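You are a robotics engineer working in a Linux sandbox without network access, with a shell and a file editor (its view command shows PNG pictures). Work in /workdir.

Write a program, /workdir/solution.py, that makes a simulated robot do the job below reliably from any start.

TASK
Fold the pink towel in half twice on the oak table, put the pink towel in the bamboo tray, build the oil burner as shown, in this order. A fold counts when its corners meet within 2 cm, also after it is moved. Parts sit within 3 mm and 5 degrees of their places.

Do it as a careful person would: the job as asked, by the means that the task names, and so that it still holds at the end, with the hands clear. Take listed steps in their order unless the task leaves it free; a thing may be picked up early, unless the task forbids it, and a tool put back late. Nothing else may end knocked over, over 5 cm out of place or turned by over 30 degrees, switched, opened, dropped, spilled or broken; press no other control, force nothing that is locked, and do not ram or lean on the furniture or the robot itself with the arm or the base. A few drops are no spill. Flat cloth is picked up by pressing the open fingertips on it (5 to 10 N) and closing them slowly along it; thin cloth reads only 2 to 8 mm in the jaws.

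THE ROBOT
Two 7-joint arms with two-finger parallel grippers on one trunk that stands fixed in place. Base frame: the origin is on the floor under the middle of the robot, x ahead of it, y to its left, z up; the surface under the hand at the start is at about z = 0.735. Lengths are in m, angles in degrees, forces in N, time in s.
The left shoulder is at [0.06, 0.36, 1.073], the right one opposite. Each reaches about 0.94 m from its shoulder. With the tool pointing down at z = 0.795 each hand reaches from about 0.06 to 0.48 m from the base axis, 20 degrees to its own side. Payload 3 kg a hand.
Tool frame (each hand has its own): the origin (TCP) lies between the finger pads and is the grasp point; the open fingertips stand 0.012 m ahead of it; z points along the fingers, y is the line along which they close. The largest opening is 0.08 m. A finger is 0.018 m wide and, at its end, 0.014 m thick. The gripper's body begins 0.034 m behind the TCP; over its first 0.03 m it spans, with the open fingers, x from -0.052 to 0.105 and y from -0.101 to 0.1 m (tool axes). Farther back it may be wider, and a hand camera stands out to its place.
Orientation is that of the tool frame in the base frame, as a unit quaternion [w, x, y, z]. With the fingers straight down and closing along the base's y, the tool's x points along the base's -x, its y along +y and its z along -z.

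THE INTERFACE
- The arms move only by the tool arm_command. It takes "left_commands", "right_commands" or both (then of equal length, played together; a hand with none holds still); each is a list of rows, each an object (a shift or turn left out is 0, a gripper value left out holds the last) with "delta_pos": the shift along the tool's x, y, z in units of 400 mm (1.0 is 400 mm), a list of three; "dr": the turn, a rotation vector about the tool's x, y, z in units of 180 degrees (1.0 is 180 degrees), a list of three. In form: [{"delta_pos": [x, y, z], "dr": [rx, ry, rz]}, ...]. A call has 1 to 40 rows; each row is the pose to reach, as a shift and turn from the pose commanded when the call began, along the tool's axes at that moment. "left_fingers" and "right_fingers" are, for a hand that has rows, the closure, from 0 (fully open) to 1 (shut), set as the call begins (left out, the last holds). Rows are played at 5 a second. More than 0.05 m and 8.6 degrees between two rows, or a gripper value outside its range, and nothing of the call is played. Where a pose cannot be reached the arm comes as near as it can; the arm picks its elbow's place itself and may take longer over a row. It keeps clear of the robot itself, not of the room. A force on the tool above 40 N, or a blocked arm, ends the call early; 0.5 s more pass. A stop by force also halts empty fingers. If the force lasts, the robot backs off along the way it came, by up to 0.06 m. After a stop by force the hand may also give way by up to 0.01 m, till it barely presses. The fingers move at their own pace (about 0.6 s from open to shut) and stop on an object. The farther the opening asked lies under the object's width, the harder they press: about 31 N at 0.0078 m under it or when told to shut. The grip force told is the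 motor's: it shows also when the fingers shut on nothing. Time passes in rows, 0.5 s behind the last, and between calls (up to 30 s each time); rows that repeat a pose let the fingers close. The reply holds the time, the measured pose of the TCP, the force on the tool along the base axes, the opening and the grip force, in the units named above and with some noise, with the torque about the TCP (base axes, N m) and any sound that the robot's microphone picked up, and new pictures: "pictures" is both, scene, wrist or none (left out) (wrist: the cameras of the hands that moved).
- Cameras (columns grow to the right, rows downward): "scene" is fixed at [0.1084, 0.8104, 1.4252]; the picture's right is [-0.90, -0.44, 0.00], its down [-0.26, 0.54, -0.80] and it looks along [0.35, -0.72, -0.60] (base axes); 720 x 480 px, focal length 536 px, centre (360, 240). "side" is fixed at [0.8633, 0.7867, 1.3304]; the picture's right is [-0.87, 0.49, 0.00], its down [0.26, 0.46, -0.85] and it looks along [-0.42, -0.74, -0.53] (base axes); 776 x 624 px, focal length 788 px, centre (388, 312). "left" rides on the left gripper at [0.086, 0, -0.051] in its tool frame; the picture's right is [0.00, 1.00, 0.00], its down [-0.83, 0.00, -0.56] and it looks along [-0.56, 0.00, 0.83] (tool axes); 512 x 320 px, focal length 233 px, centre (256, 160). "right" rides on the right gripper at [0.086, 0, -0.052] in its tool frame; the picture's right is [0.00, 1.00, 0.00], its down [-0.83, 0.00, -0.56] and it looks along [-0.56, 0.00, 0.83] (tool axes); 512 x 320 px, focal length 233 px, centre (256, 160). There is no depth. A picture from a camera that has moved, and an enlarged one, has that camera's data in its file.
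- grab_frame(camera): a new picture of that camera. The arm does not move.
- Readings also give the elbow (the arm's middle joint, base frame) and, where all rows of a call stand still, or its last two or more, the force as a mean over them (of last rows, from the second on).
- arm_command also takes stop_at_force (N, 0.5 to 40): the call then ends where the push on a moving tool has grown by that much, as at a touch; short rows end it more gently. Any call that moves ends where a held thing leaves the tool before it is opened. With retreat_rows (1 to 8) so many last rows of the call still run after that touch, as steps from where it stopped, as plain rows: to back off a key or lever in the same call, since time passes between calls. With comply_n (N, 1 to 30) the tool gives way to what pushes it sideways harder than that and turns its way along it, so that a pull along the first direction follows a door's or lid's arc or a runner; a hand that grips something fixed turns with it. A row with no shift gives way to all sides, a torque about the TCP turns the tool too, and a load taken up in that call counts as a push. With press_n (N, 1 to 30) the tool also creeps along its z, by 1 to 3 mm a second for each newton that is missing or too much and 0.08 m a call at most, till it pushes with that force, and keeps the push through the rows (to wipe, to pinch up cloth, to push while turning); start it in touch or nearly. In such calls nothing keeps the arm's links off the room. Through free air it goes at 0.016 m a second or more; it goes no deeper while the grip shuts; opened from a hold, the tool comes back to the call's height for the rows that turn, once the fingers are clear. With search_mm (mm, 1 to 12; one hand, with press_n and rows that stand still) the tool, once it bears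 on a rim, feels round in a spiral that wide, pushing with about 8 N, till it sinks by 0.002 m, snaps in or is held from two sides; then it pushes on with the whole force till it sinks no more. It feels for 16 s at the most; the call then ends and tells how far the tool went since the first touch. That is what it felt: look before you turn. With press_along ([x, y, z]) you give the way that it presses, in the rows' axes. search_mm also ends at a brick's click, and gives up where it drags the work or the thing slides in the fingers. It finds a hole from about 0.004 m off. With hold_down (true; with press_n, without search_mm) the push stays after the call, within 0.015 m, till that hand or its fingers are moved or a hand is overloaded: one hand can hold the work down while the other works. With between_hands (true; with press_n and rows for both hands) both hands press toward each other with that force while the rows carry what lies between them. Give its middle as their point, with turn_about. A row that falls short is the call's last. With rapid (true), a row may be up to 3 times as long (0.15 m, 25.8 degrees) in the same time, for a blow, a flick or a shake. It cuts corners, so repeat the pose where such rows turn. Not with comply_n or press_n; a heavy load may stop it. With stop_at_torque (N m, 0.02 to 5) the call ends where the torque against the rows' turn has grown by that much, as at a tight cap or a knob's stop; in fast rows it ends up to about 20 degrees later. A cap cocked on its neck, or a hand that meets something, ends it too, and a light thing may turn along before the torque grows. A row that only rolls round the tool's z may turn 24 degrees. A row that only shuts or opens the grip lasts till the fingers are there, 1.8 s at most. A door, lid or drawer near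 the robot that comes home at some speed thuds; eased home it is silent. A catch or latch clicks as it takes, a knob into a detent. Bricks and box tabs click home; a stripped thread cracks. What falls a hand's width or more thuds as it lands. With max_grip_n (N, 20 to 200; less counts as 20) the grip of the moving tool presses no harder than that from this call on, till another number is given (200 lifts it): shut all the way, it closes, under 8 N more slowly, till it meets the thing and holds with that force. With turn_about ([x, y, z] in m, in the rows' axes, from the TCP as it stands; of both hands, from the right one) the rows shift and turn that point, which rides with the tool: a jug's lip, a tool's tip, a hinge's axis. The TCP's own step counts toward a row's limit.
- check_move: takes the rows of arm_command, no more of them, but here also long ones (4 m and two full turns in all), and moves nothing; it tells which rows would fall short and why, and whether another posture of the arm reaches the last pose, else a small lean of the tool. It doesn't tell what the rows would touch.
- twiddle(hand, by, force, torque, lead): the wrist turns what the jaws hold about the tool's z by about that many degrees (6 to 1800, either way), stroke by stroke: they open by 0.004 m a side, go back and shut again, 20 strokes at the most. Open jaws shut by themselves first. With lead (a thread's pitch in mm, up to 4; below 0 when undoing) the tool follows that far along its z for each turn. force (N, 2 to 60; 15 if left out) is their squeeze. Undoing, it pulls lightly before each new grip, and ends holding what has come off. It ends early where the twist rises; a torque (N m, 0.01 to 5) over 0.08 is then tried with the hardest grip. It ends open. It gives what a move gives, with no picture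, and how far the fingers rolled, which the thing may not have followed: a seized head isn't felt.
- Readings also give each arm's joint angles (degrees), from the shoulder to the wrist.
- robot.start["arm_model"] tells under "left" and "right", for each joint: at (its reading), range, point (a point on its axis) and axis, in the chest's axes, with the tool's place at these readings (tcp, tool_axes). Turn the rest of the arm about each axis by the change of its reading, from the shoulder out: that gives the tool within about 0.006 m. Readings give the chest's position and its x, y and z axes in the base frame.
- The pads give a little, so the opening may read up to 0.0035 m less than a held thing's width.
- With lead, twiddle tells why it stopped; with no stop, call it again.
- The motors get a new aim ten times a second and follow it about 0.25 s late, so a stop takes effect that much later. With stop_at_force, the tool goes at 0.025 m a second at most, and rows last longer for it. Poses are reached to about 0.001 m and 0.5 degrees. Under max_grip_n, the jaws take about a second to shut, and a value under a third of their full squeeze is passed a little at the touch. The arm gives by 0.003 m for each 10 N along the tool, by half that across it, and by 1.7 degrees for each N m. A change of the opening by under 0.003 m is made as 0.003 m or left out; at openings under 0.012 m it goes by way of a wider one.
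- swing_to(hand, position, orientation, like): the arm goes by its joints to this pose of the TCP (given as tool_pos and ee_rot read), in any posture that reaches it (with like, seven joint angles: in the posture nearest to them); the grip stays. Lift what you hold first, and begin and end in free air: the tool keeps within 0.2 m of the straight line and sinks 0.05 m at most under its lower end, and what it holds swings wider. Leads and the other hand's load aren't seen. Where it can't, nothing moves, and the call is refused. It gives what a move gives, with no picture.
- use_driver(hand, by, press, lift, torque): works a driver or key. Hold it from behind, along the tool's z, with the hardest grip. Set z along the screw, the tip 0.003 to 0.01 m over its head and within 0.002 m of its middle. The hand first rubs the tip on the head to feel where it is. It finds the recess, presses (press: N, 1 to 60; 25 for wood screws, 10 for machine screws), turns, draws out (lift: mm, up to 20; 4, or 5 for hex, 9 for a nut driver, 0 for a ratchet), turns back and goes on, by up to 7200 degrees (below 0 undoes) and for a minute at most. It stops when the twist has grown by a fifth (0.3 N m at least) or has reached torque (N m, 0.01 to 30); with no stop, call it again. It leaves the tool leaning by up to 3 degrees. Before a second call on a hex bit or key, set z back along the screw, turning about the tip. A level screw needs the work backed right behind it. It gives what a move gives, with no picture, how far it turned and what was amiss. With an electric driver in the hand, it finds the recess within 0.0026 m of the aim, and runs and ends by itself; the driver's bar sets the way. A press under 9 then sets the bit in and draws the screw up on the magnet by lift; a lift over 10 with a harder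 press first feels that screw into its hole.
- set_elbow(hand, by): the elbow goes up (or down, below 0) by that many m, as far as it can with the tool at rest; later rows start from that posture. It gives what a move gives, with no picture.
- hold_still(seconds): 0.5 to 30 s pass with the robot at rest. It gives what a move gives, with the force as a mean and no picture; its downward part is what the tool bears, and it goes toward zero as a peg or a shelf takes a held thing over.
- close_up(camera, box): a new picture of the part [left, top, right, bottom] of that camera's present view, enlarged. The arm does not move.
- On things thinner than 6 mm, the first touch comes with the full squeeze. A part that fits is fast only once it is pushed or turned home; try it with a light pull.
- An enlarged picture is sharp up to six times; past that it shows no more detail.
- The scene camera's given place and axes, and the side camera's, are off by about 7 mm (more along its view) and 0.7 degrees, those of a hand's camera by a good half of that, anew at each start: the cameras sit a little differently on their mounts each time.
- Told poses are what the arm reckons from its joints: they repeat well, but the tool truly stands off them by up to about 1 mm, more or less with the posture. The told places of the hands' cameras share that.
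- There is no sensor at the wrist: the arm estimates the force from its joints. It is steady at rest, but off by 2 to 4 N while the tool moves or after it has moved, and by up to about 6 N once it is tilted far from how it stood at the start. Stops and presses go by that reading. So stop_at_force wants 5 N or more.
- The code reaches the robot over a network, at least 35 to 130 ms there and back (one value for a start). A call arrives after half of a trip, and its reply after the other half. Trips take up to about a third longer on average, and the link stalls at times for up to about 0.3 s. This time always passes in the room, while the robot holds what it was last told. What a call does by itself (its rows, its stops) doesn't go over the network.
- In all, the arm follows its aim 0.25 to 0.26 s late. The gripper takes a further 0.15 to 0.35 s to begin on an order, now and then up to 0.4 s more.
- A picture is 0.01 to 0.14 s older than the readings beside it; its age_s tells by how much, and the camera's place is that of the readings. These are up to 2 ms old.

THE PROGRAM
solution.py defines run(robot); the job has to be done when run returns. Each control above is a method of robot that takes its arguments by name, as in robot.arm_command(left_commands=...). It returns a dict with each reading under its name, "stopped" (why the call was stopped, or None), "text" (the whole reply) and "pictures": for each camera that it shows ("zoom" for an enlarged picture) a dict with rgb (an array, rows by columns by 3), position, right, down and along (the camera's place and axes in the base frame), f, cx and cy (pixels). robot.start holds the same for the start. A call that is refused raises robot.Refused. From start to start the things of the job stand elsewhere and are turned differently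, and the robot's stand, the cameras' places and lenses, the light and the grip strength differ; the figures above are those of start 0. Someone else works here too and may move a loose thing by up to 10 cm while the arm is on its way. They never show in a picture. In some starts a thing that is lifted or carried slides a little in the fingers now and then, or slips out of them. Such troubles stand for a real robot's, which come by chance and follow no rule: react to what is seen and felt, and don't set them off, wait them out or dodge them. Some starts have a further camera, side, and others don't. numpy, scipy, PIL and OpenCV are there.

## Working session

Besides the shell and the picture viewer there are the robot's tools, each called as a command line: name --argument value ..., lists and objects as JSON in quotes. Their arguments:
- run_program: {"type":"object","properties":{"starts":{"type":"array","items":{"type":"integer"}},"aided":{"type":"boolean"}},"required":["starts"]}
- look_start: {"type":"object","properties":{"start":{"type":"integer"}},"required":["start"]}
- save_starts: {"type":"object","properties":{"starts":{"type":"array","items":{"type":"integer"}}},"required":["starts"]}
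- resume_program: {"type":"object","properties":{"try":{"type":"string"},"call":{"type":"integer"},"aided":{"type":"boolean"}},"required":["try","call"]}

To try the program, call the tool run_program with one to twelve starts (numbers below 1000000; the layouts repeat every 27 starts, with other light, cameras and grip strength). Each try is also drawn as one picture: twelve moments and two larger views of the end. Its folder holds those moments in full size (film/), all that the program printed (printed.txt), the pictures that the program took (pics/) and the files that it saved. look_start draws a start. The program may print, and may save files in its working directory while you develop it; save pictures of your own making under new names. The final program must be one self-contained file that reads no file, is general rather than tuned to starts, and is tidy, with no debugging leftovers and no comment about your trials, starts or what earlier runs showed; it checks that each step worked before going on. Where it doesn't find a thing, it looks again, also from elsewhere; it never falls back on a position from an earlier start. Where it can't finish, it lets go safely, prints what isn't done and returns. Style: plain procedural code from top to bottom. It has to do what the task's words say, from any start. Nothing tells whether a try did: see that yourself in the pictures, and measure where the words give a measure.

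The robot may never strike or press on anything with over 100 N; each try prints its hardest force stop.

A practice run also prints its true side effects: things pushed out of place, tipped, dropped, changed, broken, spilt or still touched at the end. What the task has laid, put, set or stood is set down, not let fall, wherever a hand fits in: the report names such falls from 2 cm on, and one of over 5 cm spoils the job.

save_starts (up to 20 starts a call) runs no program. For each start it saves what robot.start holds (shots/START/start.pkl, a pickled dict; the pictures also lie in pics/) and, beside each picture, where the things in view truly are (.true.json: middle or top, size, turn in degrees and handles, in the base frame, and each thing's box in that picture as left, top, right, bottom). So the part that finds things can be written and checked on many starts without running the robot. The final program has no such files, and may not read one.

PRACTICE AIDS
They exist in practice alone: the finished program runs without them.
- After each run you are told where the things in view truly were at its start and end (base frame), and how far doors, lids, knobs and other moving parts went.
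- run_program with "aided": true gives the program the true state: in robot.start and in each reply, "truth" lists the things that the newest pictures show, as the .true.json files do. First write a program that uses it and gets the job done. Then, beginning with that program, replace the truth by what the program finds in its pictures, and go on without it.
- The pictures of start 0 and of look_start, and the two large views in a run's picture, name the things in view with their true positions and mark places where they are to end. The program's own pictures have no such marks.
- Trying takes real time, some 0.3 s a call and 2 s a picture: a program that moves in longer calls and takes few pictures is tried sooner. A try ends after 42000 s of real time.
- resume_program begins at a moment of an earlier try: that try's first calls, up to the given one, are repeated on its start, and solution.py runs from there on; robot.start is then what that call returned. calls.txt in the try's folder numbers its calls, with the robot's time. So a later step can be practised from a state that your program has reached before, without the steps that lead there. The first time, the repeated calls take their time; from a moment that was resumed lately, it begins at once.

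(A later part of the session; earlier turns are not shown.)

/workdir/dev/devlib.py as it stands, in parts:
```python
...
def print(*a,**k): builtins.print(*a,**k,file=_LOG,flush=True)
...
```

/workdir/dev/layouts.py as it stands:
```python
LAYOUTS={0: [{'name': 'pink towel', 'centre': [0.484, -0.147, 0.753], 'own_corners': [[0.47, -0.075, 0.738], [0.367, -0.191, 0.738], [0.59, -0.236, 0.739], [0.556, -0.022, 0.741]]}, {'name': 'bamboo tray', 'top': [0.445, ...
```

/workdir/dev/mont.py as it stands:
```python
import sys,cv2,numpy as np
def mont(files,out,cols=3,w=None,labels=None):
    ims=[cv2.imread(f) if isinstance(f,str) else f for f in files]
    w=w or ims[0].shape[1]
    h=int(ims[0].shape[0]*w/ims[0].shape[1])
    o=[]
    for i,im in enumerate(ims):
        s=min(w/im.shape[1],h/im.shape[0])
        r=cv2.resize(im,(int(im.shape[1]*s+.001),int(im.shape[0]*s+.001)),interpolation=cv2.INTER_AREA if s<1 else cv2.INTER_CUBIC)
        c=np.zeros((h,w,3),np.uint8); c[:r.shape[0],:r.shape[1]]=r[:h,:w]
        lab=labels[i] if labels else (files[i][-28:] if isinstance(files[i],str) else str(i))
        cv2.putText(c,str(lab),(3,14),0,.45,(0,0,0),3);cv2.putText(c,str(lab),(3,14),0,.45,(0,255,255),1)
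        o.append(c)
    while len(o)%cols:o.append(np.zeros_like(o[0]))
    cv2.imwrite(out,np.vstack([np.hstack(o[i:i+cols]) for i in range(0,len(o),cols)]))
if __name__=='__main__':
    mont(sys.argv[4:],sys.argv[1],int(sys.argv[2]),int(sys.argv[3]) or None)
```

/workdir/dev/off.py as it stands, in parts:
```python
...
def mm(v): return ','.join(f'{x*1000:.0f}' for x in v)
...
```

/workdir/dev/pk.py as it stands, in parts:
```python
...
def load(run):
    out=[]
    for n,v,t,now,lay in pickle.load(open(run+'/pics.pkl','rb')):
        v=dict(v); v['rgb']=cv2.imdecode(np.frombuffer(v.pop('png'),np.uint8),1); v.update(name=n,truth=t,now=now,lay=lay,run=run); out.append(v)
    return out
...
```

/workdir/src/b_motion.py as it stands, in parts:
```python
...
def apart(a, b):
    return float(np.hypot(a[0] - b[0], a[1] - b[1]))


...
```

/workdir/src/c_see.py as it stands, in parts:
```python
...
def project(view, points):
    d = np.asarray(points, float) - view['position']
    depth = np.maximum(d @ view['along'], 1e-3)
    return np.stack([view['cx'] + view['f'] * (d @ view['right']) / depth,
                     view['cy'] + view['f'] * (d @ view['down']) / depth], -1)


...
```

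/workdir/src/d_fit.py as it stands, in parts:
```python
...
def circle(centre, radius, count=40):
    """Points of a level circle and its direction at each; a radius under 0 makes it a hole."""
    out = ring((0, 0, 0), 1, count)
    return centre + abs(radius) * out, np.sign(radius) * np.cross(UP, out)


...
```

```bash
cd /workdir && cat src/f_parts.py src/d_fit.py
```

```text
# ---------------------------------------------------------------- handling the burner's parts

def grip_point(kind, foot, R):
    """Where the hand holds an upright part; a tilted hand holds it higher, to keep its fingertips clear."""
    shape = PARTS[kind]
    return foot + UP * (shape['height'] - shape['depth'] + 0.012 * (abs(R[2, 2]) - 1) + 0.009 * abs(R[2, 0]))


def jaws(kind, play_room):
    return min(0.08, 2 * (PARTS[kind]['held'] + play_room))


def best_yaw(hand, kind, foot, pitch, opening, points):
    """The orientation with the most room round a part, as (merit, orientation); the merit is below 0 if there is none."""
    options = [(-1, None)]
    for yaw in SIDE[hand] * np.arange(-220, 101, 10):
        R = down(yaw, pitch)
        p = grip_point(kind, foot, R)
        if max(strain(hand, p + UP * z, R) for z in (0, 0.06, 0.12)) < 0.005:
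            room = min(clearance(p + UP * z, R, opening, points) for z in (0, 0.03, 0.06))
            options.append((-1 if room < 0.003 else 0.01 + min(room, 0.015) - abs(yaw + 40 * SIDE[hand]) * 2e-5 - abs(pitch) * 1e-4, R))
    return max(options, key=lambda option: option[0])


def plan_carry(part, goal):
    """A hand and its orientations for picking a part up and for setting it down at the goal, or None."""
    kind, points = part['kind'], obstacles(part)
    for hand in HANDS:
        plans = []
        for pitch in (0, 10, -10, 20, -20, 30, -30, 40):
            pick = best_yaw(hand, kind, part['foot'], pitch, jaws(kind, 0.012), points)
            put = best_yaw(hand, kind, goal, pitch, jaws(kind, 0.006), points)
            if min(pick[0], put[0]) > 0:
                plans.append((pick[0] + put[0], pick[1], put[1]))
        if plans:
            return hand, *max(plans, key=lambda plan: plan[0])[1:]
    return None


def holds(hand, kind):
    return abs(gap(hand) - 2 * PARTS[kind]['held'] + 0.0015) < 0.004


def pick_up(part, hand, R):
    """Look closely at a part and grip it. False if it is not where it was."""
    kind = part['kind']
    park(OTHER[hand])
    travel({hand: (grip_point(kind, part['foot'], R) + UP * 0.06, R)}, 0.9, {hand: jaws(kind, 0.012)}, rest=1)
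    foot, score = fit_part(snap(hand, 'pre ' + kind), kind, part['foot'], 0.014)
    note_fit('pre', kind, foot, score)  # DEV
    if score < 0.42:
        return False
    part['foot'], p = foot, grip_point(kind, foot, R)
    if move({hand: (p + UP * 0.035, R)}) and move({hand: (p, R)}, step=0.005, stop_at_force=8):
        foot, score = fit_part(snap(hand, 'at ' + kind), kind, foot, 0.002)
        note_fit('at', kind, foot, score)  # DEV
        if score > 0.35 and apart(foot, p) < 0.004:
            stay([hand], 1, {hand: 0}, max_grip_n=20)
            if holds(hand, kind):
                return True
            stay([hand], 1, {hand: jaws(kind, 0.012)})
    rise([hand], 0.06)
    return False


def set_down(part, hand, R, foot, seated):
    """Lower the held part till it bears, feel for its seat if it stands high, and let go."""
    p = grip_point(part['kind'], foot, R)
    if move({hand: (p + UP * 0.015, R)}, step=0.01, rest=1):
        move({hand: (p - UP * 0.004, R)}, step=0.0015, stop_at_force=5)
    note_depth(hand, p)  # DEV
    if seated and pose(hand)[0][2] > p[2] + 0.003 and holds(hand, part['kind']):
        stay([hand], 3, press_n=6, search_mm=5, press_along=(R.T @ -UP).tolist())
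        note_depth(hand, p)  # DEV
    part['foot'] = at(pose(hand)[0], foot[2])
    stay([hand], 1, {hand: jaws(part['kind'], 0.006)})
    rise([hand], 0.05)


def carry(part, goal, seated=False):
    """Take a part to the place goal(). False if there is no way to; after a mishap the parts are found anew."""
    plan = plan_carry(part, goal())
    if plan is None:
        return False
    hand, pick, put = plan
    kind = part['kind']
    note_plan(part, plan)  # DEV
    if pick_up(part, hand, pick):
        over = grip_point(kind, goal(), put) + UP * 0.03
        if travel({hand: (over, put)}, pose(hand)[0][2] + 0.025, rest=1, load=part) and holds(hand, kind):
            if not seated or find_seat(part, hand, put, goal):
                set_down(part, hand, put, goal(), seated)
                return True
        let_go(hand)
    find_parts()
    return True


def let_go(hand):
    """Open a hand, after lowering what it holds till it bears."""
    if 0.012 < gap(hand) < 0.07 and state['now'][hand + '_grip_force'] > 8:
        p, R = pose(hand)
        move({hand: (at(p, TABLE + 0.015), R)}, step=0.003, stop_at_force=6)
    stay([hand], 1, {hand: min(0.08, gap(hand) + 0.02)})
    rise([hand], 0.05)


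def free_spots(part, beyond):
    """Places left of y = beyond where a part can wait, the nearest first."""
    radius, points = PARTS[part['kind']]['radius'], obstacles(part)
    points = points[points[:, 2] < 0.83]
    others = [other['foot'] for other in world['parts'] if other is not part]
    spots = [np.array([world['front'] + depth, world['middle'] + across, 0.0])
             for depth in np.arange(0.08, 0.5, 0.02) for across in np.arange(0.0, 0.55, 0.02)]
    spots = [at(p, level_at(p)) for p in spots
             if p[1] > beyond and strain('left', at(p, 0.83), down(-40)) == 0
             and np.linalg.norm((points - p)[:, :2], axis=1).min() > radius + 0.014
             and inside(p, *world['base'], 0.17, 0.08) < -radius - 0.04 and all(apart(p, foot) > 0.085 for foot in others)]
    return sorted(spots, key=lambda p: apart(p, part['foot']))


def set_aside(part, beyond):
    if not any(carry(part, lambda: spot) for spot in free_spots(part, beyond)[:40:3]):
        raise Trouble('the ' + part['kind'] + ' cannot be moved')


def make_room():
    """Move the parts that stand where the towel and the hands that fold it have to go."""
    def limit(part):
        shape = PARTS[part['kind']]
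        return fold_place()[1] + LONG / 2 + shape['radius'] + (0.115 if shape['height'] > 0.03 else 0.04)

    for _ in range(12):
        in_the_way = [part for part in world['parts'] if part['foot'][1] < limit(part)
                      and part['foot'][0] - PARTS[part['kind']]['radius'] < fold_place()[0] + 0.33]
        if not in_the_way:
            return
        part = max(in_the_way, key=lambda part: part['foot'][1])
        set_aside(part, limit(part) + 0.01)
    raise Trouble('no room could be made for the towel')


# ---------------------------------------------------------------- building the burner

def seat_for(kind):
    """Where the foot of the next part of this kind belongs."""
    centre, yaw = world['base']
    if kind != 'bottle':
        return centre + UP * (0.0545 if kind == 'dish' else -0.006)
    taken = sum(part['built'] and part['kind'] == 'bottle' for part in world['parts'])
    return centre + (-0.06 if taken else 0.06) * heading(yaw) - UP * 0.006


def fit_base(view, part=None):
    """Refine the base's place from a picture, leaving out what the parts hide. True if it is seen there."""
    view = dict(view, **{'in the way': [(other['kind'], other['foot']) for other in world['parts'] if other['built'] or other is part]})
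    centre, yaw, score = fit_shape(view, base_edges, world['base'][0], 0.012, world['base'][1] + np.arange(-6, 7, 3))
    note_base(centre, yaw, score)  # DEV
    if score > 0.5:
        move_base(centre, yaw)
    return score > 0.25


def inspect_base(hand, part=None):
    """Look at the base from its long side, searching for it if it has moved. Returns the picture."""
    for _ in range(3):
        centre, yaw = world['base']
        yaws = sorted((yaw + 90 + turn for turn in (-360, -180, 0, 180)), key=lambda yaw: abs(yaw + 40 * SIDE[hand]))[:2]
        view = look_at(hand, centre, 0.2, 'base', [yaw + turn for turn in (0, 30, -30) for yaw in yaws])
        if fit_base(view, part):
            return view
        views = [view, look_at(hand, centre, 0.36, 'base')]
        move_base(*find_shape(views, TEAL, centre[2], lambda yaw: base_edges(ORIGIN, yaw), np.arange(-90, 90, 3))[:2])
    raise Trouble('the base of the oil burner was not found')


def find_seat(part, hand, R, goal):
    """With a part held over its seat, check the base's place once more and follow it. False if the part is lost."""
    kind = part['kind']
    part['foot'] = pose(hand)[0] - grip_point(kind, ORIGIN, R)
    if fit_base(snap(hand, 'over ' + kind), part):
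        return True
    inspect_base(hand)
    return travel({hand: (grip_point(kind, goal(), R) + UP * 0.03, R)}, 0.85, rest=1, load=part) and holds(hand, kind)


def sits(view, part, seat):
    foot, score = fit_part(view, part['kind'], seat, 0.012)
    note_fit('seated', part['kind'], foot, score, seat)  # DEV
    return score > 0.35 and apart(foot, seat) < 0.0025


def build_in(kind):
    """Put one part of this kind in its place on the base and see that it sits."""
    for _ in range(6):
        part = min((part for part in world['parts'] if part['kind'] == kind and not part['built']),
                   key=lambda part: apart(part['foot'], seat_for(kind)))
        if not carry(part, lambda: seat_for(kind), seated=True):
            set_aside(part, -1)
        view = inspect_base('left', part)
        if any(part is other for other in world['parts']) and sits(view, part, seat_for(kind)):
            part.update(foot=seat_for(kind), built=True)
            return
    raise Trouble('the ' + kind + ' does not sit in its place')


def build_burner():
    find_parts()
    inspect_base('left')
    for kind in ORDER:
        build_in(kind)


# ---------------------------------------------------------------- fitting shapes to edges

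def channel(view, weights):
    """A mix of the colours, smoothed a little."""
    return cv2.GaussianBlur(view['rgb'].astype(np.float32) @ np.array(weights, np.float32), (0, 0), 0.6)


def circle(centre, radius, count=40):
    """Points of a level circle and its direction at each; a radius under 0 makes it a hole."""
    out = ring((0, 0, 0), 1, count)
    return centre + abs(radius) * out, np.sign(radius) * np.cross(UP, out)


def line(a, b, count=12):
    return np.linspace(a, b, count), np.tile(unit(np.subtract(b, a)), (count, 1))


def joined(*curves):
    return tuple(np.concatenate(part) for part in zip(*curves))


def rounded(centre, yaw, length, width, radius):
    """The outline of a level rectangle with round corners."""
    corners, curves = rectangle(centre, yaw, length - 2 * radius, width - 2 * radius), []
    for k in range(4):
        out = np.array([heading(yaw + 90 * k + angle) for angle in np.linspace(0, 90, 2 + int(radius / 0.004))])
        a, b = corners[k], corners[(k + 1) % 4]
        curves += [(a + radius * out, np.cross(UP, out)),
                   line(a + radius * out[-1], b + radius * out[-1], int(apart(a, b) / 0.007))]
    return joined(*curves)


def cylinder(foot, radius, low, high, eye):
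    """What is seen of an upright cylinder: the near arc of its foot, its two sides and its top."""
    toward = bearing(eye - foot)
    half = np.degrees(np.arccos(min(radius / max(apart(eye, foot), 1e-6), 0.99)))
    near = np.array([heading(toward + angle) for angle in np.linspace(-half, half, 14)])
    arc, count = foot + UP * low + radius * near, 2 + int((high - low) / 0.004)
    return [(arc, np.cross(UP, near)), *(line(p, p + UP * (high - low), count) for p in arc[[0, -1]]),
            circle(foot + UP * high, radius)]


def tones(view):
    """The picture on a log scale, with NaN where the fingers or parts in the way hide it."""
    image = np.log(cv2.GaussianBlur(view['rgb'].astype(np.float32), (0, 0), 0.6) + 25)
    if 'gap' in view:
        hidden = finger_mask(view).astype(np.uint8)
        for kind, foot in view.get('in the way', []):
            ends = [ring(foot + UP * z, PARTS[kind]['radius'] + 0.003) for z in (0.006, PARTS[kind]['height'])]
            fill_hull(hidden, view, np.concatenate(ends))
        image[hidden > 0] = np.nan
    return image


def edge_score(view, image, edges, span, shifts=ORIGIN):
    """How well the picture's edges follow the curves (0 to 1), for each shift of them."""
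    points, along = edges
    tangent = project(view, points + 1e-4 * along) - project(view, points)
    tangent *= span / np.linalg.norm(tangent, axis=1, keepdims=True)
    pixels = project(view, points + shifts)
    across, beside = (np.linalg.norm(sample(image, pixels - d) - sample(image, pixels + d), axis=-1)
                      for d in (tangent[:, ::-1] * (1, -1), tangent))
    fit = (across - beside) / np.sqrt(across ** 2 + beside ** 2 + 0.15 ** 2)
    return np.nansum(fit, -1) / np.sqrt(len(points) * np.maximum(np.isfinite(fit).sum(-1), 1))


def shift_grid(reach, rise=0.0):
    steps, levels = np.arange(-reach, reach + 1e-5, 0.001), np.arange(-rise, rise + 1e-5, 0.001)
    return np.stack(np.meshgrid(steps, steps, levels), -1).reshape(-1, 1, 3)


def climb(score, start, steps):
    """The parameters near start with the best score, and that score."""
    best = optimize.minimize(lambda x: -score(start + x * steps), np.zeros(len(steps)), method='Nelder-Mead', options=dict(
        initial_simplex=np.vstack([np.zeros(len(steps)), np.eye(len(steps))]), xatol=0.03, fatol=1e-3))
    return start + best.x * steps, -best.fun


def fit_shape(view, shape, place, reach, yaws=(0,)):
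    """Fit shape(place, yaw) to a picture, within reach of a place. Returns the place, the yaw and the score."""
    image, shifts = tones(view), shift_grid(reach)
    scores = np.array([edge_score(view, image, shape(place, yaw), 1.5, shifts) for yaw in yaws])
    turn, shift = np.unravel_index(np.argmax(scores), scores.shape)
    best, score = climb(lambda x: edge_score(view, image, shape(at(x, place[2]), x[2]), 0.8),
                        at(place + shifts[shift, 0], yaws[turn]), np.array([0.0007, 0.0007, 0.7]))
    return at(best, place[2]), best[2], score


def part_edges(kind, foot, eye):
    if kind == 'tealight':
        return circle(foot + UP * 0.016, 0.019)
    if kind == 'dish':
        return joined(*cylinder(foot, 0.0288, 0.0075, 0.021, eye))
    if kind == 'chimney':
        return joined(*cylinder(foot, 0.029, 0, 0.068, eye), circle(foot + UP * 0.068, 0.0248))
    return joined(*cylinder(foot, 0.0122, 0.0005, 0.033, eye)[:3], *cylinder(foot, 0.0094, 0.045, 0.0603, eye)[1:])


def fit_part(view, kind, foot, reach):
    foot, _, score = fit_shape(view, lambda place, yaw: part_edges(kind, place, view['position']), foot, reach)
    return foot, score


def base_edges(centre, yaw):
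    return joined(rounded(centre, yaw, 0.17, 0.0796, 0.0375), circle(centre, -0.0297),
                  *(circle(centre + side * 0.06 * heading(yaw), -0.0132, 24) for side in (-1, 1)))


def pad_edges(opening):
    """The outlines of the two dark finger pads in the tool frame."""
    edges = np.array([[(9, 1, 9.4), (9, 6, 9.4)], [(9, 9.2, 7.4), (9, 8.6, -4.1)], [(7, 8.6, -5.1), (-7, 8.6, -5.1)],
                      [(-9, 6, -5.1), (-9, 1, -5.1)], [(0, -3.7, 0.5), (2, -3.7, 3)]]) / 1000 + (0, opening / 2, 0)
    return joined(*(line(b, a, 8) for a, b in edges), *(line(a, b, 8) for a, b in edges * (1, -1, 1)))


def mounted(picture, tool, mount):
    """The picture of a hand's camera, placed by the tool's pose and the camera's mount (x, y, z, roll)."""
    p, R = tool
    along = unit([-0.5623, 0, 0.8269])
    right = Rotation.from_rotvec(along * mount[3]).apply([0, 1, 0])
    return dict(picture, tool=tool, position=p + R @ mount[:3], along=R @ along, right=R @ right, down=R @ np.cross(along, right))


def fit_mount(picture, opening):
    """Where the camera sits on its hand, from the place of the finger pads in its picture, and the fit's score."""
    image, edges, tool = tones(picture), pad_edges(opening), (ORIGIN, np.eye(3))
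    shifts = shift_grid(0.014, 0.014)
    scores = edge_score(mounted(picture, tool, np.r_[CAMERA, 0]), image, edges, 1.5, shifts)
    return climb(lambda mount: edge_score(mounted(picture, tool, mount), image, edges, 0.8),
                 np.r_[CAMERA - shifts[np.argmax(scores), 0], 0], np.array([0.0005, 0.0005, 0.0005, 0.005]))


# ---------------------------------------------------------------- searching the table

def table_map(z):
    x, y = np.meshgrid(np.arange(0.1, 1.2, CELL), np.arange(-0.8, 0.8, CELL), indexing='ij')
    return np.stack([x, y, np.full_like(x, z)], -1)


def hidden_mask(view):
    """The pixels that show the fingers or the leaflet."""
    mask = finger_mask(view).astype(np.uint8)
    if 'leaflet' in world:
        sheet = leaflet_points(0.01)
        sheet = sheet[(sheet - view['position']) @ view['along'] > 0.02]
        if len(sheet):
            fill_hull(mask, view, sheet)
    return mask > 0


def from_above(views, weights, z):
    """A colour mix of each view as a map of the level z; NaN where the view shows nothing of it."""
    grid = table_map(z)
    return np.array([sample(np.where(hidden_mask(view), np.nan, channel(view, weights)), project(view, grid)) for view in views])


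def seen_mean(maps):
    return np.nansum(maps, 0) / np.maximum(np.isfinite(maps).sum(0), 1)


def match(maps, shape, yaws=(0,)):
    """For each place on the map, how well the maps fall across the outline shape(yaw), and the best yaw."""
    slopes = np.array([np.gradient(cv2.GaussianBlur(level, (5, 5), 0.9)) for level in maps])
    slopes = seen_mean(slopes / np.sqrt((slopes ** 2).sum(1, keepdims=True) + 3 ** 2)).astype(np.float32)
    scores = []
    for yaw in yaws:
        points, along = shape(yaw)
        cells = np.round(points[:, :2] / CELL).astype(int)
        half = np.abs(cells).max(0)
        kernel = np.zeros((*(2 * half + 1), 2), np.float32)
        np.add.at(kernel, tuple((cells + half).T), np.cross(UP, along)[:, :2] / len(points))
        scores.append(sum(cv2.filter2D(slopes[k], -1, kernel[..., k], borderType=cv2.BORDER_CONSTANT) for k in (0, 1)))
    return np.max(scores, 0), np.array(yaws, float)[np.argmax(scores, 0)]


def find_shape(views, weights, z, shape, yaws=(0,)):
    """The place, yaw and score of the best match of a level outline."""
    score, yaw = match(from_above(views, weights, z), shape, yaws)
    grid = table_map(z)
    if 'front' in world:
        score[~on_table(grid)] = -1
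    best = np.unravel_index(np.argmax(score), score.shape)
    return grid[best], yaw[best], score[best]


def table_edges(yaw):
    """The table's front edge and the near halves of its sides, round the middle of the front edge."""
    a, b, c, d = np.array([(0.4, 0.61, 0), (-0.01, 0.61, 0), (-0.01, -0.61, 0), (0.4, -0.61, 0)])
    return joined(line(a, b, 40), line(b, c, 80), line(c, d, 40))


def leaflet_edge(yaw):
    return line(0.21 * heading(yaw + 90), -0.21 * heading(yaw + 90), 60)


def tray_edges(yaw):
    return rounded(ORIGIN, yaw, 0.27, 0.22, 0.012)


def bamboo_edges(yaw):
    inner, along = rounded(ORIGIN, yaw, 0.268, 0.214, 0.01)
    return joined(rounded(ORIGIN, yaw, 0.284, 0.23, 0.015), (inner, -along))
```

```bash
cd /workdir && cat dev/hooks.py dev/devlib.py dev/mk.sh dev/sum.sh dev/lg.sh dev/pk.py dev/nob.py dev/y1.py dev/off.py; ls runs | tail -12; ls runs/030_9
```

```text
PICS=[]
def keep(name,hand,view):
    r=state.get('last',{}); v=dict(view,hand=hand); v['png']=cv2.imencode('.png',v.pop('rgb'))[1].tobytes()
    PICS.append((name,v,r.get('truth'),{k:x for k,x in state['now'].items() if k not in('pictures','truth','text','arm_model')},dict(state.get('lay',{}),call=state.get('calls'),world={k:x for k,x in copy.deepcopy(world).items() if k!='heap'})))
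    if name in('spread','strip','packet','tray','half','top'):
        t=truth('pink towel')
        if t:
            c=np.array(t[0]['own_corners']); state['c']=c
            if name=='strip':
                l=np.argsort(-c[:,1]); d=[c[a]-c[b] if c[a,2]>c[b,2] else c[b]-c[a] for a,b in((0,3),(1,2))]
                if c[0,1]<c[1,1]: d=d[::-1]
                print(f"@{state['calls']} STRIP top-bottom L {mm(d[0])} R {mm(d[1])}")
            elif name in('packet','tray'):
                o=c[np.argsort(c[:,2])]; print(f"@{state['calls']} {name.upper()} spread {mm([max(apart(p,q) for p in c for q in c)])} :",' '.join(mm(p-o[0]) for p in o[1:]),'| centre-tray',mm((t[0]['centre']-world['bamboo'][0])[:2]))
            elif name=='spread': print(f"@{state['calls']} t={state['now']['t']} spread: open {t[0]['lies_open']}",' '.join(mm(rel(p)) for p in c))
def dump(): pickle.dump(PICS,open('pics.pkl','wb'))
def truth(name=None): return [x for x in state.get('last',{}).get('truth') or [] if name in (None,x['name'])]
_call=call
def call(name,**a):
    state['calls']=state.get('calls',0)+1; r=_call(name,**a)
    if r.get('pictures'): state['last']=r
    return r
def lay(name): return [t for t in LAYOUTS[state['lay']['n']] if t['name']==name]
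def guess_layout(T):
    return min(LAYOUTS,key=lambda s:sum(min([apart(t.get('centre',t.get('top')),u.get('centre',u.get('top'))) for u in LAYOUTS[s] if u['name']==t['name']] or [0]) for t in T))
def note_survey(*sc):
    o=f'survey {np.round(sc,2)}'
    if 'lay' in state:
        b=lay('bamboo tray')[0]; b=np.array(b.get('top') or b['centre']); o+=f" layout {state['lay']['n']} table {mm([world['front']-b[0]+.2,world['middle']-b[1]-.345])} bamboo {mm((world['bamboo'][0]-b)[:2])}"
        for t in lay('oil burner leaflet'): o+=f" leaflet {mm((world['leaflet'][0]-t['centre']+.0965*heading(t['yaw']+90))[:2])}"
    print(o)
def note_parts(sc): print(f"@{state['calls']} parts",np.round(sc,2))
def near_true(kind,p):
    c=[t for t in truth() if KIND.get(t['name'])==kind]
    return min(c,key=lambda t:apart(t['centre'],p)) if c else None
def note_fit(tag,kind,foot,score,seat=None):
    t=near_true(kind,foot); e=apart(foot,t['centre']) if t else 0
    if seat is not None:
        B=truth('burner base'); o=''
        if t and B: o=f" true: tilt {t['tilt']} foot {t['foot_top_z'][0]} r {mm([apart(t['centre'],B[0]['centre'])])}"
        print(f"  {kind} seat off {mm1([apart(foot,seat)])} q {score:.2f}"+o)
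    elif score<.5 or e>.0025: print(f"  {tag} {kind} q {score:.2f} err {mm1([e])}",t and t['tilt'])
def note_plan(part,plan): print(f"@{state['calls']} {part['kind']} {plan[0][0]} yaws {yaw_of(plan[0],plan[1]):.0f},{yaw_of(plan[0],plan[2]):.0f} pitch {np.degrees(np.arcsin(plan[1][2,0])):.0f}",end=' ')
def note_depth(hand,p): print('dz',mm1([pose(hand)[0][2]-p[2]]),end=' ')
def note_base(c,yaw,score):
    B=truth('burner base'); print(f"[base {score:.2f} {mm1([apart(c,B[0]['centre'])]) if B else ''}]",end='')
def note_grip(tag,h): print(f"  @{state['calls']} taut {mm([apart(pose('left')[0],pose('right')[0])])} gaps {mm1([gap(h) for h in HANDS])}" if tag=='taut' else f"@{state['calls']} {tag} gap {mm1([gap(h)])} z {mm(pose(h)[0][2:])}")
def note_shift(h,s,m): print(f"  {h[0]} shift {mm(s[:2])} ({mm1([np.median(m)])})",end=' ')
def note_hem(score,a,b,flat,qa,qb,grasps): print(f"  hem {score:.2f} {mm(rel(a))} {mm(rel(b))} len {mm([apart(a,b)])} q {qa:.2f} {qb:.2f} {''.join('P' if f else 'B' for f in flat)}")
def note_half(cs):
    c=state.get('c'); print('  half',[None if k is None else mm(rel(k[0]))+('' if c is None else ' err '+mm((k[0]-min(c,key=lambda p:np.linalg.norm(p-k[0])))[:2])) for k in cs])
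def note_box(sides,fill): print(f'  box {mm(sides)} fill {fill:.2f}')
def note_spot(d,r): print(f'  spot D {mm([d])} room {mm([r])}',end='')
def note_top(s,c): print('  top',s and mm((s[0]-c)[:2]),'rim gap',mm([c[1]-world['bamboo'][0][1]-.115]))
def note_joints(t,h,over=0):
    j=state['now'][h+'_joint angles']
    if abs(j[4])>=over: print(f"  {t} {h[0]} {np.round(j).astype(int).tolist()}",end='\n' if 'to' in t else ' ')
def rel(p): o,y=world['place']; return [(np.array(p)-o)@heading(y),(np.array(p)-o)@heading(y+90)]
_run=run
def run(robot):
    if robot.start.get('truth'): state['lay']={'n':guess_layout(robot.start['truth'])}
    try: _run(robot)
    except Exception: print(traceback.format_exc())
    finally: print('END t',state['now']['t'],'calls',state.get('calls')); dump()
import builtins, pickle, time, copy, traceback, warnings
_LOG=open('log.txt','w')
def print(*a,**k): builtins.print(*a,**k,file=_LOG,flush=True)
def mm(v): return ','.join(f'{x*1000:.0f}' for x in v)
def mm1(v): return ','.join(f'{x*1000:.1f}' for x in v)
def extra(r): return ' '.join(l for l in r['text'].split('\n') if not l.startswith(('left_','right_','chest','t:','left joints','right joints','head pan','stops so far')))
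def log_reply(r,options={}):
    import re
    e=re.sub(r'stops so far: \d+, the hardest at \d+ N','',extra(r)).strip().replace('; the commanded pose is now the measured one','').replace(' (the readings are from after the stop)','')
    if e and not ('stop_at_force' in options and 'limit' not in e and 'left the tool' not in e and 'reach' not in e): print(f"  [@{state.get('calls')} {e[:250]}]")
KIND={'unlit tealight':'tealight','burner chimney':'chimney','oil dish':'dish','geranium oil bottle':'bottle'}
#!/bin/bash
cd /workdir; cat src/a_head.py dev/devlib.py "$@" > solution.py; python3 -c "import ast;ast.parse(open('/workdir/solution.py').read())"
#!/bin/bash
# sum.sh nruns : compact towel log
cd /workdir; for d in $(ls -d runs/* | tail -${1:-1}); do echo "== $d"; grep -v "^survey\|parts \[" $d/log.txt | sed 's/; the commanded pose.*//; s/stopped in row//; s/out of reach, approached as far as the arm can/UNREACHED/; s/ (1 is at the shoulder)//; s/@[0-9]* [a-z]* [lr] yaws [-0-9,]* pitch [-0-9]* dz [-0-9.]* //g; s/ shift / /; s/  */ /g' | awk '{k=$0; sub(/@[0-9]+/,"",k); if(k!=p) print; p=k}' | cut -c1-${2:-150} | head -${3:-40}; done
#!/bin/bash
# lg.sh runs width maxlines
cd /workdir; for d in $(ls -d runs/* | tail -${1:-1}); do echo $d; cat $d/log.txt | sed 's/; the commanded pose.*//; s/stopped in row//; s/out of reach, approached as far as the arm can/UNREACHED/' | cut -c1-${2:-190} | head -${3:-45}; done
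import pickle,glob,cv2,numpy as np,sys
sys.path.insert(0,'/workdir/dev')
from mont import mont
def load(run):
    out=[]
    for n,v,t,now,lay in pickle.load(open(run+'/pics.pkl','rb')):
        v=dict(v); v['rgb']=cv2.imdecode(np.frombuffer(v.pop('png'),np.uint8),1); v.update(name=n,truth=t,now=now,lay=lay,run=run); out.append(v)
    return out
if __name__=='__main__':
    # pk.py glob cols width names(comma) [from to]
    V=[v for r in sorted(glob.glob('/workdir/runs/'+sys.argv[1])) for v in load(r) if any(v['name'].startswith(k) for k in sys.argv[4].split(','))]
    if len(sys.argv)>5: V=V[int(sys.argv[5]):int(sys.argv[6])]
    mont([v['rgb'][:,:,::-1].copy() for v in V],'/workdir/tmp/a.png',int(sys.argv[2]),int(sys.argv[3]),labels=[v['run'].split('start')[1]+' '+v['name'] for v in V]); print(len(V))
def build_burner(): pass
def J(t): print(t,[np.round(state['now'][h+'_joint angles']).astype(int).tolist() for h in HANDS],mm(pose('right')[0]),mm1([gap(h) for h in HANDS]),np.round(state['now']['right_contact_force'],0),state['now']['t'])
def run(robot):
    state.update(robot=robot,now=robot.start); J('start')
    for h in HANDS:
        r=call('set_elbow',hand=h,by=0.1); print(extra(r)); J('elbow')
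    for z in (.8,.85,.9,1.0):
        move({h:(at(pose(h)[0],z),pose(h)[1]) for h in HANDS}); J(z)
    for z in (.9,.85,.8,.77):
        move({h:(at(pose(h)[0],z),pose(h)[1]) for h in HANDS}); J(z)
    for k in range(4):
        stay(HANDS,5); J('stay')
# offline access to the solution's parts
import sys,glob; sys.path.insert(0,'/workdir/dev')
from pk import load
from mont import mont
from layouts import LAYOUTS
for f in sorted(glob.glob('/workdir/src/[a-e]_*.py')): exec(compile(open(f).read(),f,'exec'))
def mm(v): return ','.join(f'{x*1000:.0f}' for x in v)
def mm1(v): return ','.join(f'{x*1000:.1f}' for x in v)
KIND={'unlit tealight':'tealight','burner chimney':'chimney','oil dish':'dish','geranium oil bottle':'bottle'}
def prep(v):
    h=v['hand']; state['now']=v['now']
    if 'tool' not in v: v['tool']=pose(h); v['gap']=gap(h)
    for k in('position','right','down','along'): v[k]=np.array(v[k],float)
    L=LAYOUTS[v['lay']['n']]; b=[t for t in L if t['name']=='bamboo tray'][0]; b=np.array(b.get('top') or b['centre'])
    world.update(bamboo=(at(b,.755),0),front=b[0]-.2,middle=b[1]+.345); return v
def views(pat,*names):
    for r in sorted(glob.glob('/workdir/runs/'+pat)):
        try: V=load(r)
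        except FileNotFoundError: continue
        for v in V:
            if not names or v['name'].startswith(names): yield prep(v)
def bgr(v): return v['rgb'][:,:,::-1].copy()
def draw(im,v,P,col=(255,0,0),closed=True):
    cv2.polylines(im,[((project(v,P)-.5)*16).round().astype(np.int32)],closed,col,1,cv2.LINE_AA,4)
def label(im,v,P,s,col=(255,0,0)):
    u,w=project(v,P); cv2.circle(im,(int(u),int(w)),3,col,1); cv2.putText(im,s,(int(u)+4,int(w)),0,.4,col)
def tag(v): return v['run'].split('/')[-1].replace('_start','/')+' '+v['name']

def true_of(v,name):
    return [t for t in LAYOUTS[v['lay']['n']] if t['name']==name]
_M={}
def calibrated(V):
    out=[]
    for v in V:
        k=(v['run'],v['hand'])
        if k not in _M:
            m,q=fit_mount({k:x for k,x in v.items() if k!='gap'},v['gap']); _M[k]=m
            if q<.4: print('weak mount',k,q)
        out.append(mounted(v,v['tool'],_M[k]))
    return out
027_start8
028_start14
028_start2
028_start24
028_start8
029_start2
030_start14
030_start2
030_start24
030_start5
030_start8
030_start9ls: cannot access 'runs/030_9': No such file or directory
```

```bash
cd /workdir && python3 dev/pk.py '030_start9' 5 380 heap,spread,strip && grep -v "^survey\|parts \[" runs/030_start9/log.txt | cut -c1-170 | head -90
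```

```text
15
@21 chimney l yaws -40,-40 pitch -0   pre chimney q 0.10 err 37.6 0
@32 bottle l yaws -40,-40 pitch -0 dz 0.7 @43 chimney l yaws -40,-40 pitch -0 dz -0.6 @54 bottle l yaws -40,-40 pitch -0 dz -0.5 @65 tealight l yaws -120,-20 pitch -0 dz 
  hem 1.28 230,-140 265,101 len 244 q 0.52 0.19 BB
  l shift 0,-3 (2.8) @87 bite gap 7.1 z 753
  r shift -2,3 (1.0) @95 bite gap 5.7 z 751
  @98 taut 276 gaps 6.3,5.5
@106 t=208.0 spread: open 0.6 70,179 8,-114 266,-93 231,184
  hem 3.41 87,223 8,-113 len 345 q 0.69 0.89 BB
  l shift 11,-12 (0.8) @114 bite gap 12.8 z 755
  r shift -1,0 (0.6) @122 bite gap 3.6 z 751
  @125 taut 302 gaps 8.4,2.7
@133 t=266.1 spread: open 0.64 207,156 226,-156 3,-143 136,35
  hem 1.77 17,109 4,-144 len 253 q 0.60 0.91 BP
  l shift 7,-2 (0.9) @141 bite gap 6.5 z 754
  r shift 3,23 (6.0) @149 t=304.8 spread: open 0.57 148,135 193,-152 -28,-102 103,27
  hem 2.92 231,-154 215,166 len 321 q 0.62 0.81 B
@156 t=318.1 spread: open 0.5 109,76 202,-151 -29,-107 97,18
  hem 3.06 13,133 -29,-107 len 244 q 0.90 0.84 BB
  l shift 12,-11 (2.2) @164 bite gap 6.3 z 750
  r shift -15,13 (1.1) @172 bite gap 4.8 z 750
  @175 taut 207 gaps 6.3,4.6
@183 t=382.2 spread: open 0.43 49,172 107,-71 309,-68 193,45
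  hem 2.39 307,-65 298,144 len 209 q 0.96 0.64 B
@190 t=399.0 spread: open 0.4 17,166 107,-103 304,-49 142,3
  hem 1.75 24,184 69,-100 len 288 q 0.39 0.67 BB
  l shift 7,-10 (2.6)    l [5, 32, 29, 140, -54, 18, 40] @198 bite gap 5.3 z 747
  r shift -1,2 (0.6) @206 bite gap 8.4 z 752
  @209 taut 344 gaps 5.3,6.7
  unwind l [-64, -7, 70, 114, 7, 69, 3]     to l [-11, -2, 19, 114, 1, 68, 8]
@221 t=476.8 spread: open 0.52 211,171 236,-147 86,-188 187,120
  hem 3.18 270,-173 298,172 len 346 q 0.62 0.86 B
@228 t=493.9 spread: open 0.48 181,141 237,-147 90,-198 145,81
  hem 2.71 273,-172 191,167 len 348 q 0.80 0.91 BB
  l shift 1,-12 (3.8) @236 bite gap 6.5 z 751
  r shift -12,-7 (1.4) @244 bite gap 3.4 z 752
  @247 taut 353 gaps 3.2,3.2
@255 t=552.5 spread: open 0.56 229,213 202,-128 128,-227 92,160
  hem 3.70 253,-188 289,201 len 391 q 0.77 0.79 B
@262 t=569.4 spread: open 0.53 199,189 202,-128 128,-227 90,159
  hem 3.37 94,153 130,-227 len 382 q 0.91 0.83 P
@269 t=584.0 spread: open 0.47 199,189 189,-113 91,-157 90,159
  hem 3.09 91,161 91,-155 len 317 q 0.82 0.87 PB
  l shift -0,-1 (0.9)    l [11, 33, 22, 133, -52, 17, -17] @279 edge gap 4.4 z 750
  r shift -1,-2 (0.8) @286 bite gap 4.6 z 750
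  @289 taut 354 gaps 4.4,4.4
@297 t=645.3 spread: open 0.8 16,212 30,-181 224,-184 205,207
  hem 2.53 15,216 30,-180 len 397 q 0.91 0.61 PB
  l shift 0,-4 (0.9)    l [-92, -32, 148, 146, 68, 12, -92] @307 edge gap 4.4 z 750
  r shift -1,-0 (0.6) @314 bite gap 3.2 z 751
  @317 taut 354 gaps 4.4,2.7
  unwind l [-86, -32, 80, 112, 32, 77, -15]     to l [2, -2, 6, 114, 0, 68, 8]
@329 t=710.3 spread: open 0.86 198,206 218,-178 -6,-168 16,228
  hem 2.86 19,231 -6,-165 len 397 q 0.87 0.86 PP
  l shift -2,-1 (1.0) @339 edge gap 4.4 z 751
  r shift -2,1 (0.5) @348 edge gap 4.4 z 751
  @350 taut 355 gaps 4.2,2.3
  half ['8,224 err -5,0', '-27,-171 err -4,-0']
Not done: the towel is not folded
  unwind r [-80, -21, 81, 113, 22, 72, -8]     to r [-2, -2, 11, 114, 0, 68, 8]
END t 776.2 calls 364
```

View /workdir/tmp/a.png

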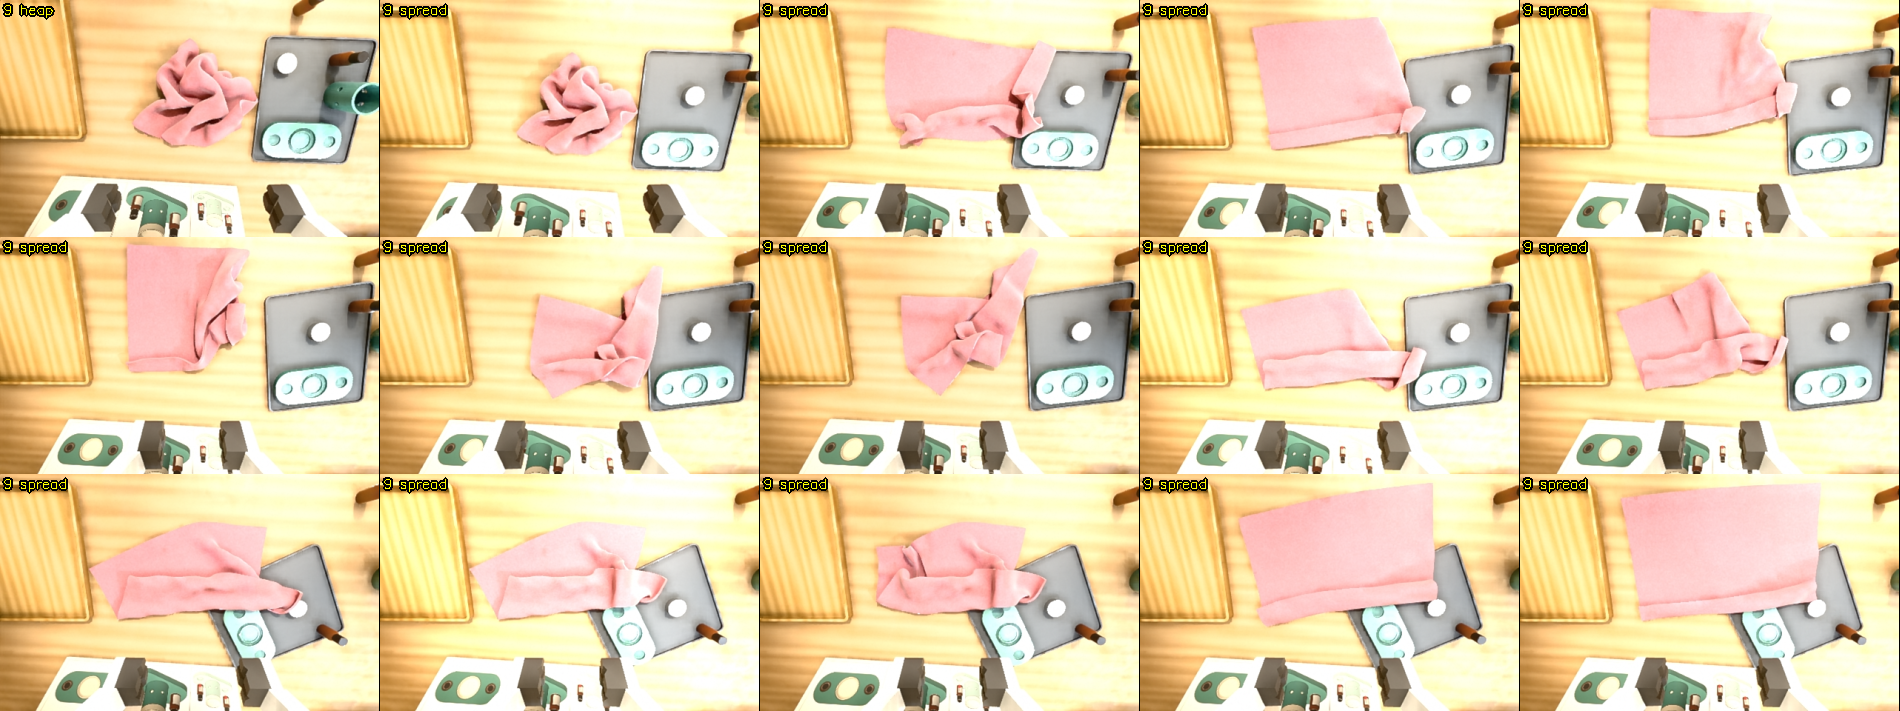

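```bash
cd /workdir && ls shots | wc -l; ls shots | tr '\n' ' '; ls shots/9 shots/9/pics; python3 -c "
import json,glob
t=json.load(open(glob.glob('shots/9/pics/*right.true.json')[0]))
for x in (t if isinstance(t,list) else t['things']):
    if 'towel' in x['name']: print(x)
"; cat dev/mont.py; python3 - <<'E'
import sys; sys.path.insert(0,'/workdir/dev')
from off import *
import collections
c=collections.defaultdict(list)
for r in sorted(glob.glob('/workdir/runs/*')):
    try: V=load(r)
    except Exception: continue
    for v in V:
        if v['name']=='heap' and 'n' in v['lay']: c[v['lay']['n']].append(r.split('/')[-1][:3]); break
print(sorted((k,len(v)) for k,v in c.items()))
E
```

```text
40
0 1 10 11 12 13 14 15 16 17 18 19 2 20 21 22 23 24 25 26 27 28 29 3 30 31 32 33 34 35 36 37 38 39 4 5 6 7 8 9 shots/9:
pics
start.pkl

shots/9/pics:
000_left.json
000_left.png
000_left.true.json
000_right.json
000_right.png
000_right.true.json
000_scene.json
000_scene.png
000_scene.true.json
000_side.json
000_side.png
000_side.true.json
{'name': 'pink towel', 'centre': [0.551, -0.072, 0.755], 'corners': [[0.43, -0.088, 0.738], [0.602, -0.21, 0.751], [0.658, -0.058, 0.741], [0.548, 0.055, 0.744]], 'top_z': 0.797, 'own_corners': [[0.557, -0.003, 0.738], [0.43, -0.088, 0.738], [0.632, -0.184, 0.74], [0.612, 0.028, 0.738]], 'lies_open': 0.32, 'box': [318, 0, 512, 106]}
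import sys,cv2,numpy as np
def mont(files,out,cols=3,w=None,labels=None):
    ims=[cv2.imread(f) if isinstance(f,str) else f for f in files]
    w=w or ims[0].shape[1]
    h=int(ims[0].shape[0]*w/ims[0].shape[1])
    o=[]
    for i,im in enumerate(ims):
        s=min(w/im.shape[1],h/im.shape[0])
        r=cv2.resize(im,(int(im.shape[1]*s+.001),int(im.shape[0]*s+.001)),interpolation=cv2.INTER_AREA if s<1 else cv2.INTER_CUBIC)
        c=np.zeros((h,w,3),np.uint8); c[:r.shape[0],:r.shape[1]]=r[:h,:w]
        lab=labels[i] if labels else (files[i][-28:] if isinstance(files[i],str) else str(i))
        cv2.putText(c,str(lab),(3,14),0,.45,(0,0,0),3);cv2.putText(c,str(lab),(3,14),0,.45,(0,255,255),1)
        o.append(c)
    while len(o)%cols:o.append(np.zeros_like(o[0]))
    cv2.imwrite(out,np.vstack([np.hstack(o[i:i+cols]) for i in range(0,len(o),cols)]))
if __name__=='__main__':
    mont(sys.argv[4:],sys.argv[1],int(sys.argv[2]),int(sys.argv[3]) or None)
[(1, 1), (2, 7), (5, 1), (8, 7), (9, 1), (11, 1), (14, 3), (15, 1), (16, 1), (18, 1), (19, 1), (24, 2)]
```

```bash
cd /workdir && python3 - <<'E'
import sys; sys.path.insert(0,'/workdir/dev')
from off import *
import pickle,json
ims=[];labs=[]
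for n in range(27):
    L=LAYOUTS[n]; t=[x for x in L if x['name']=='pink towel'][0]; c=np.array(t['own_corners'])
    S=pickle.load(open(f'shots/{n}/start.pkl','rb'))
    best=None
    for cam in ('scene','side'):
        if cam in S['pictures']:
            v=S['pictures'][cam]; best=v
    v={k:(np.array(x,float) if k in('position','right','down','along') else x) for k,x in best.items()}
    im=cv2.resize(v['rgb'][:,:,::-1],None,fx=2,fy=2,interpolation=cv2.INTER_CUBIC)
    P=project(v,c)*2
    for k,p in enumerate(P): cv2.circle(im,(int(p[0]),int(p[1])),5,(255,0,0) if k<2 else (0,140,0),2)
    m=project(v,t['centre'])*2; h=int(.19*v['f']*2/np.linalg.norm(t['centre']-v['position']))
    ims.append(im[max(0,int(m[1])-int(h*.75)):int(m[1])+int(h*.75),max(0,int(m[0])-h):int(m[0])+h]); labs.append(n)
    print(n,t['lies_open'],'d',mm([apart(c[k],c[(k+1)%4]) for k in range(4)]),'z',mm(c[:,2]-.735),end=' | ' if n%2==0 else '\n')
mont(ims,'tmp/a.png',7,270,labs)
E
```

```text
Traceback (most recent call last):
  File "<stdin>", line 18, in <module>
KeyError: 'lies_open'
```

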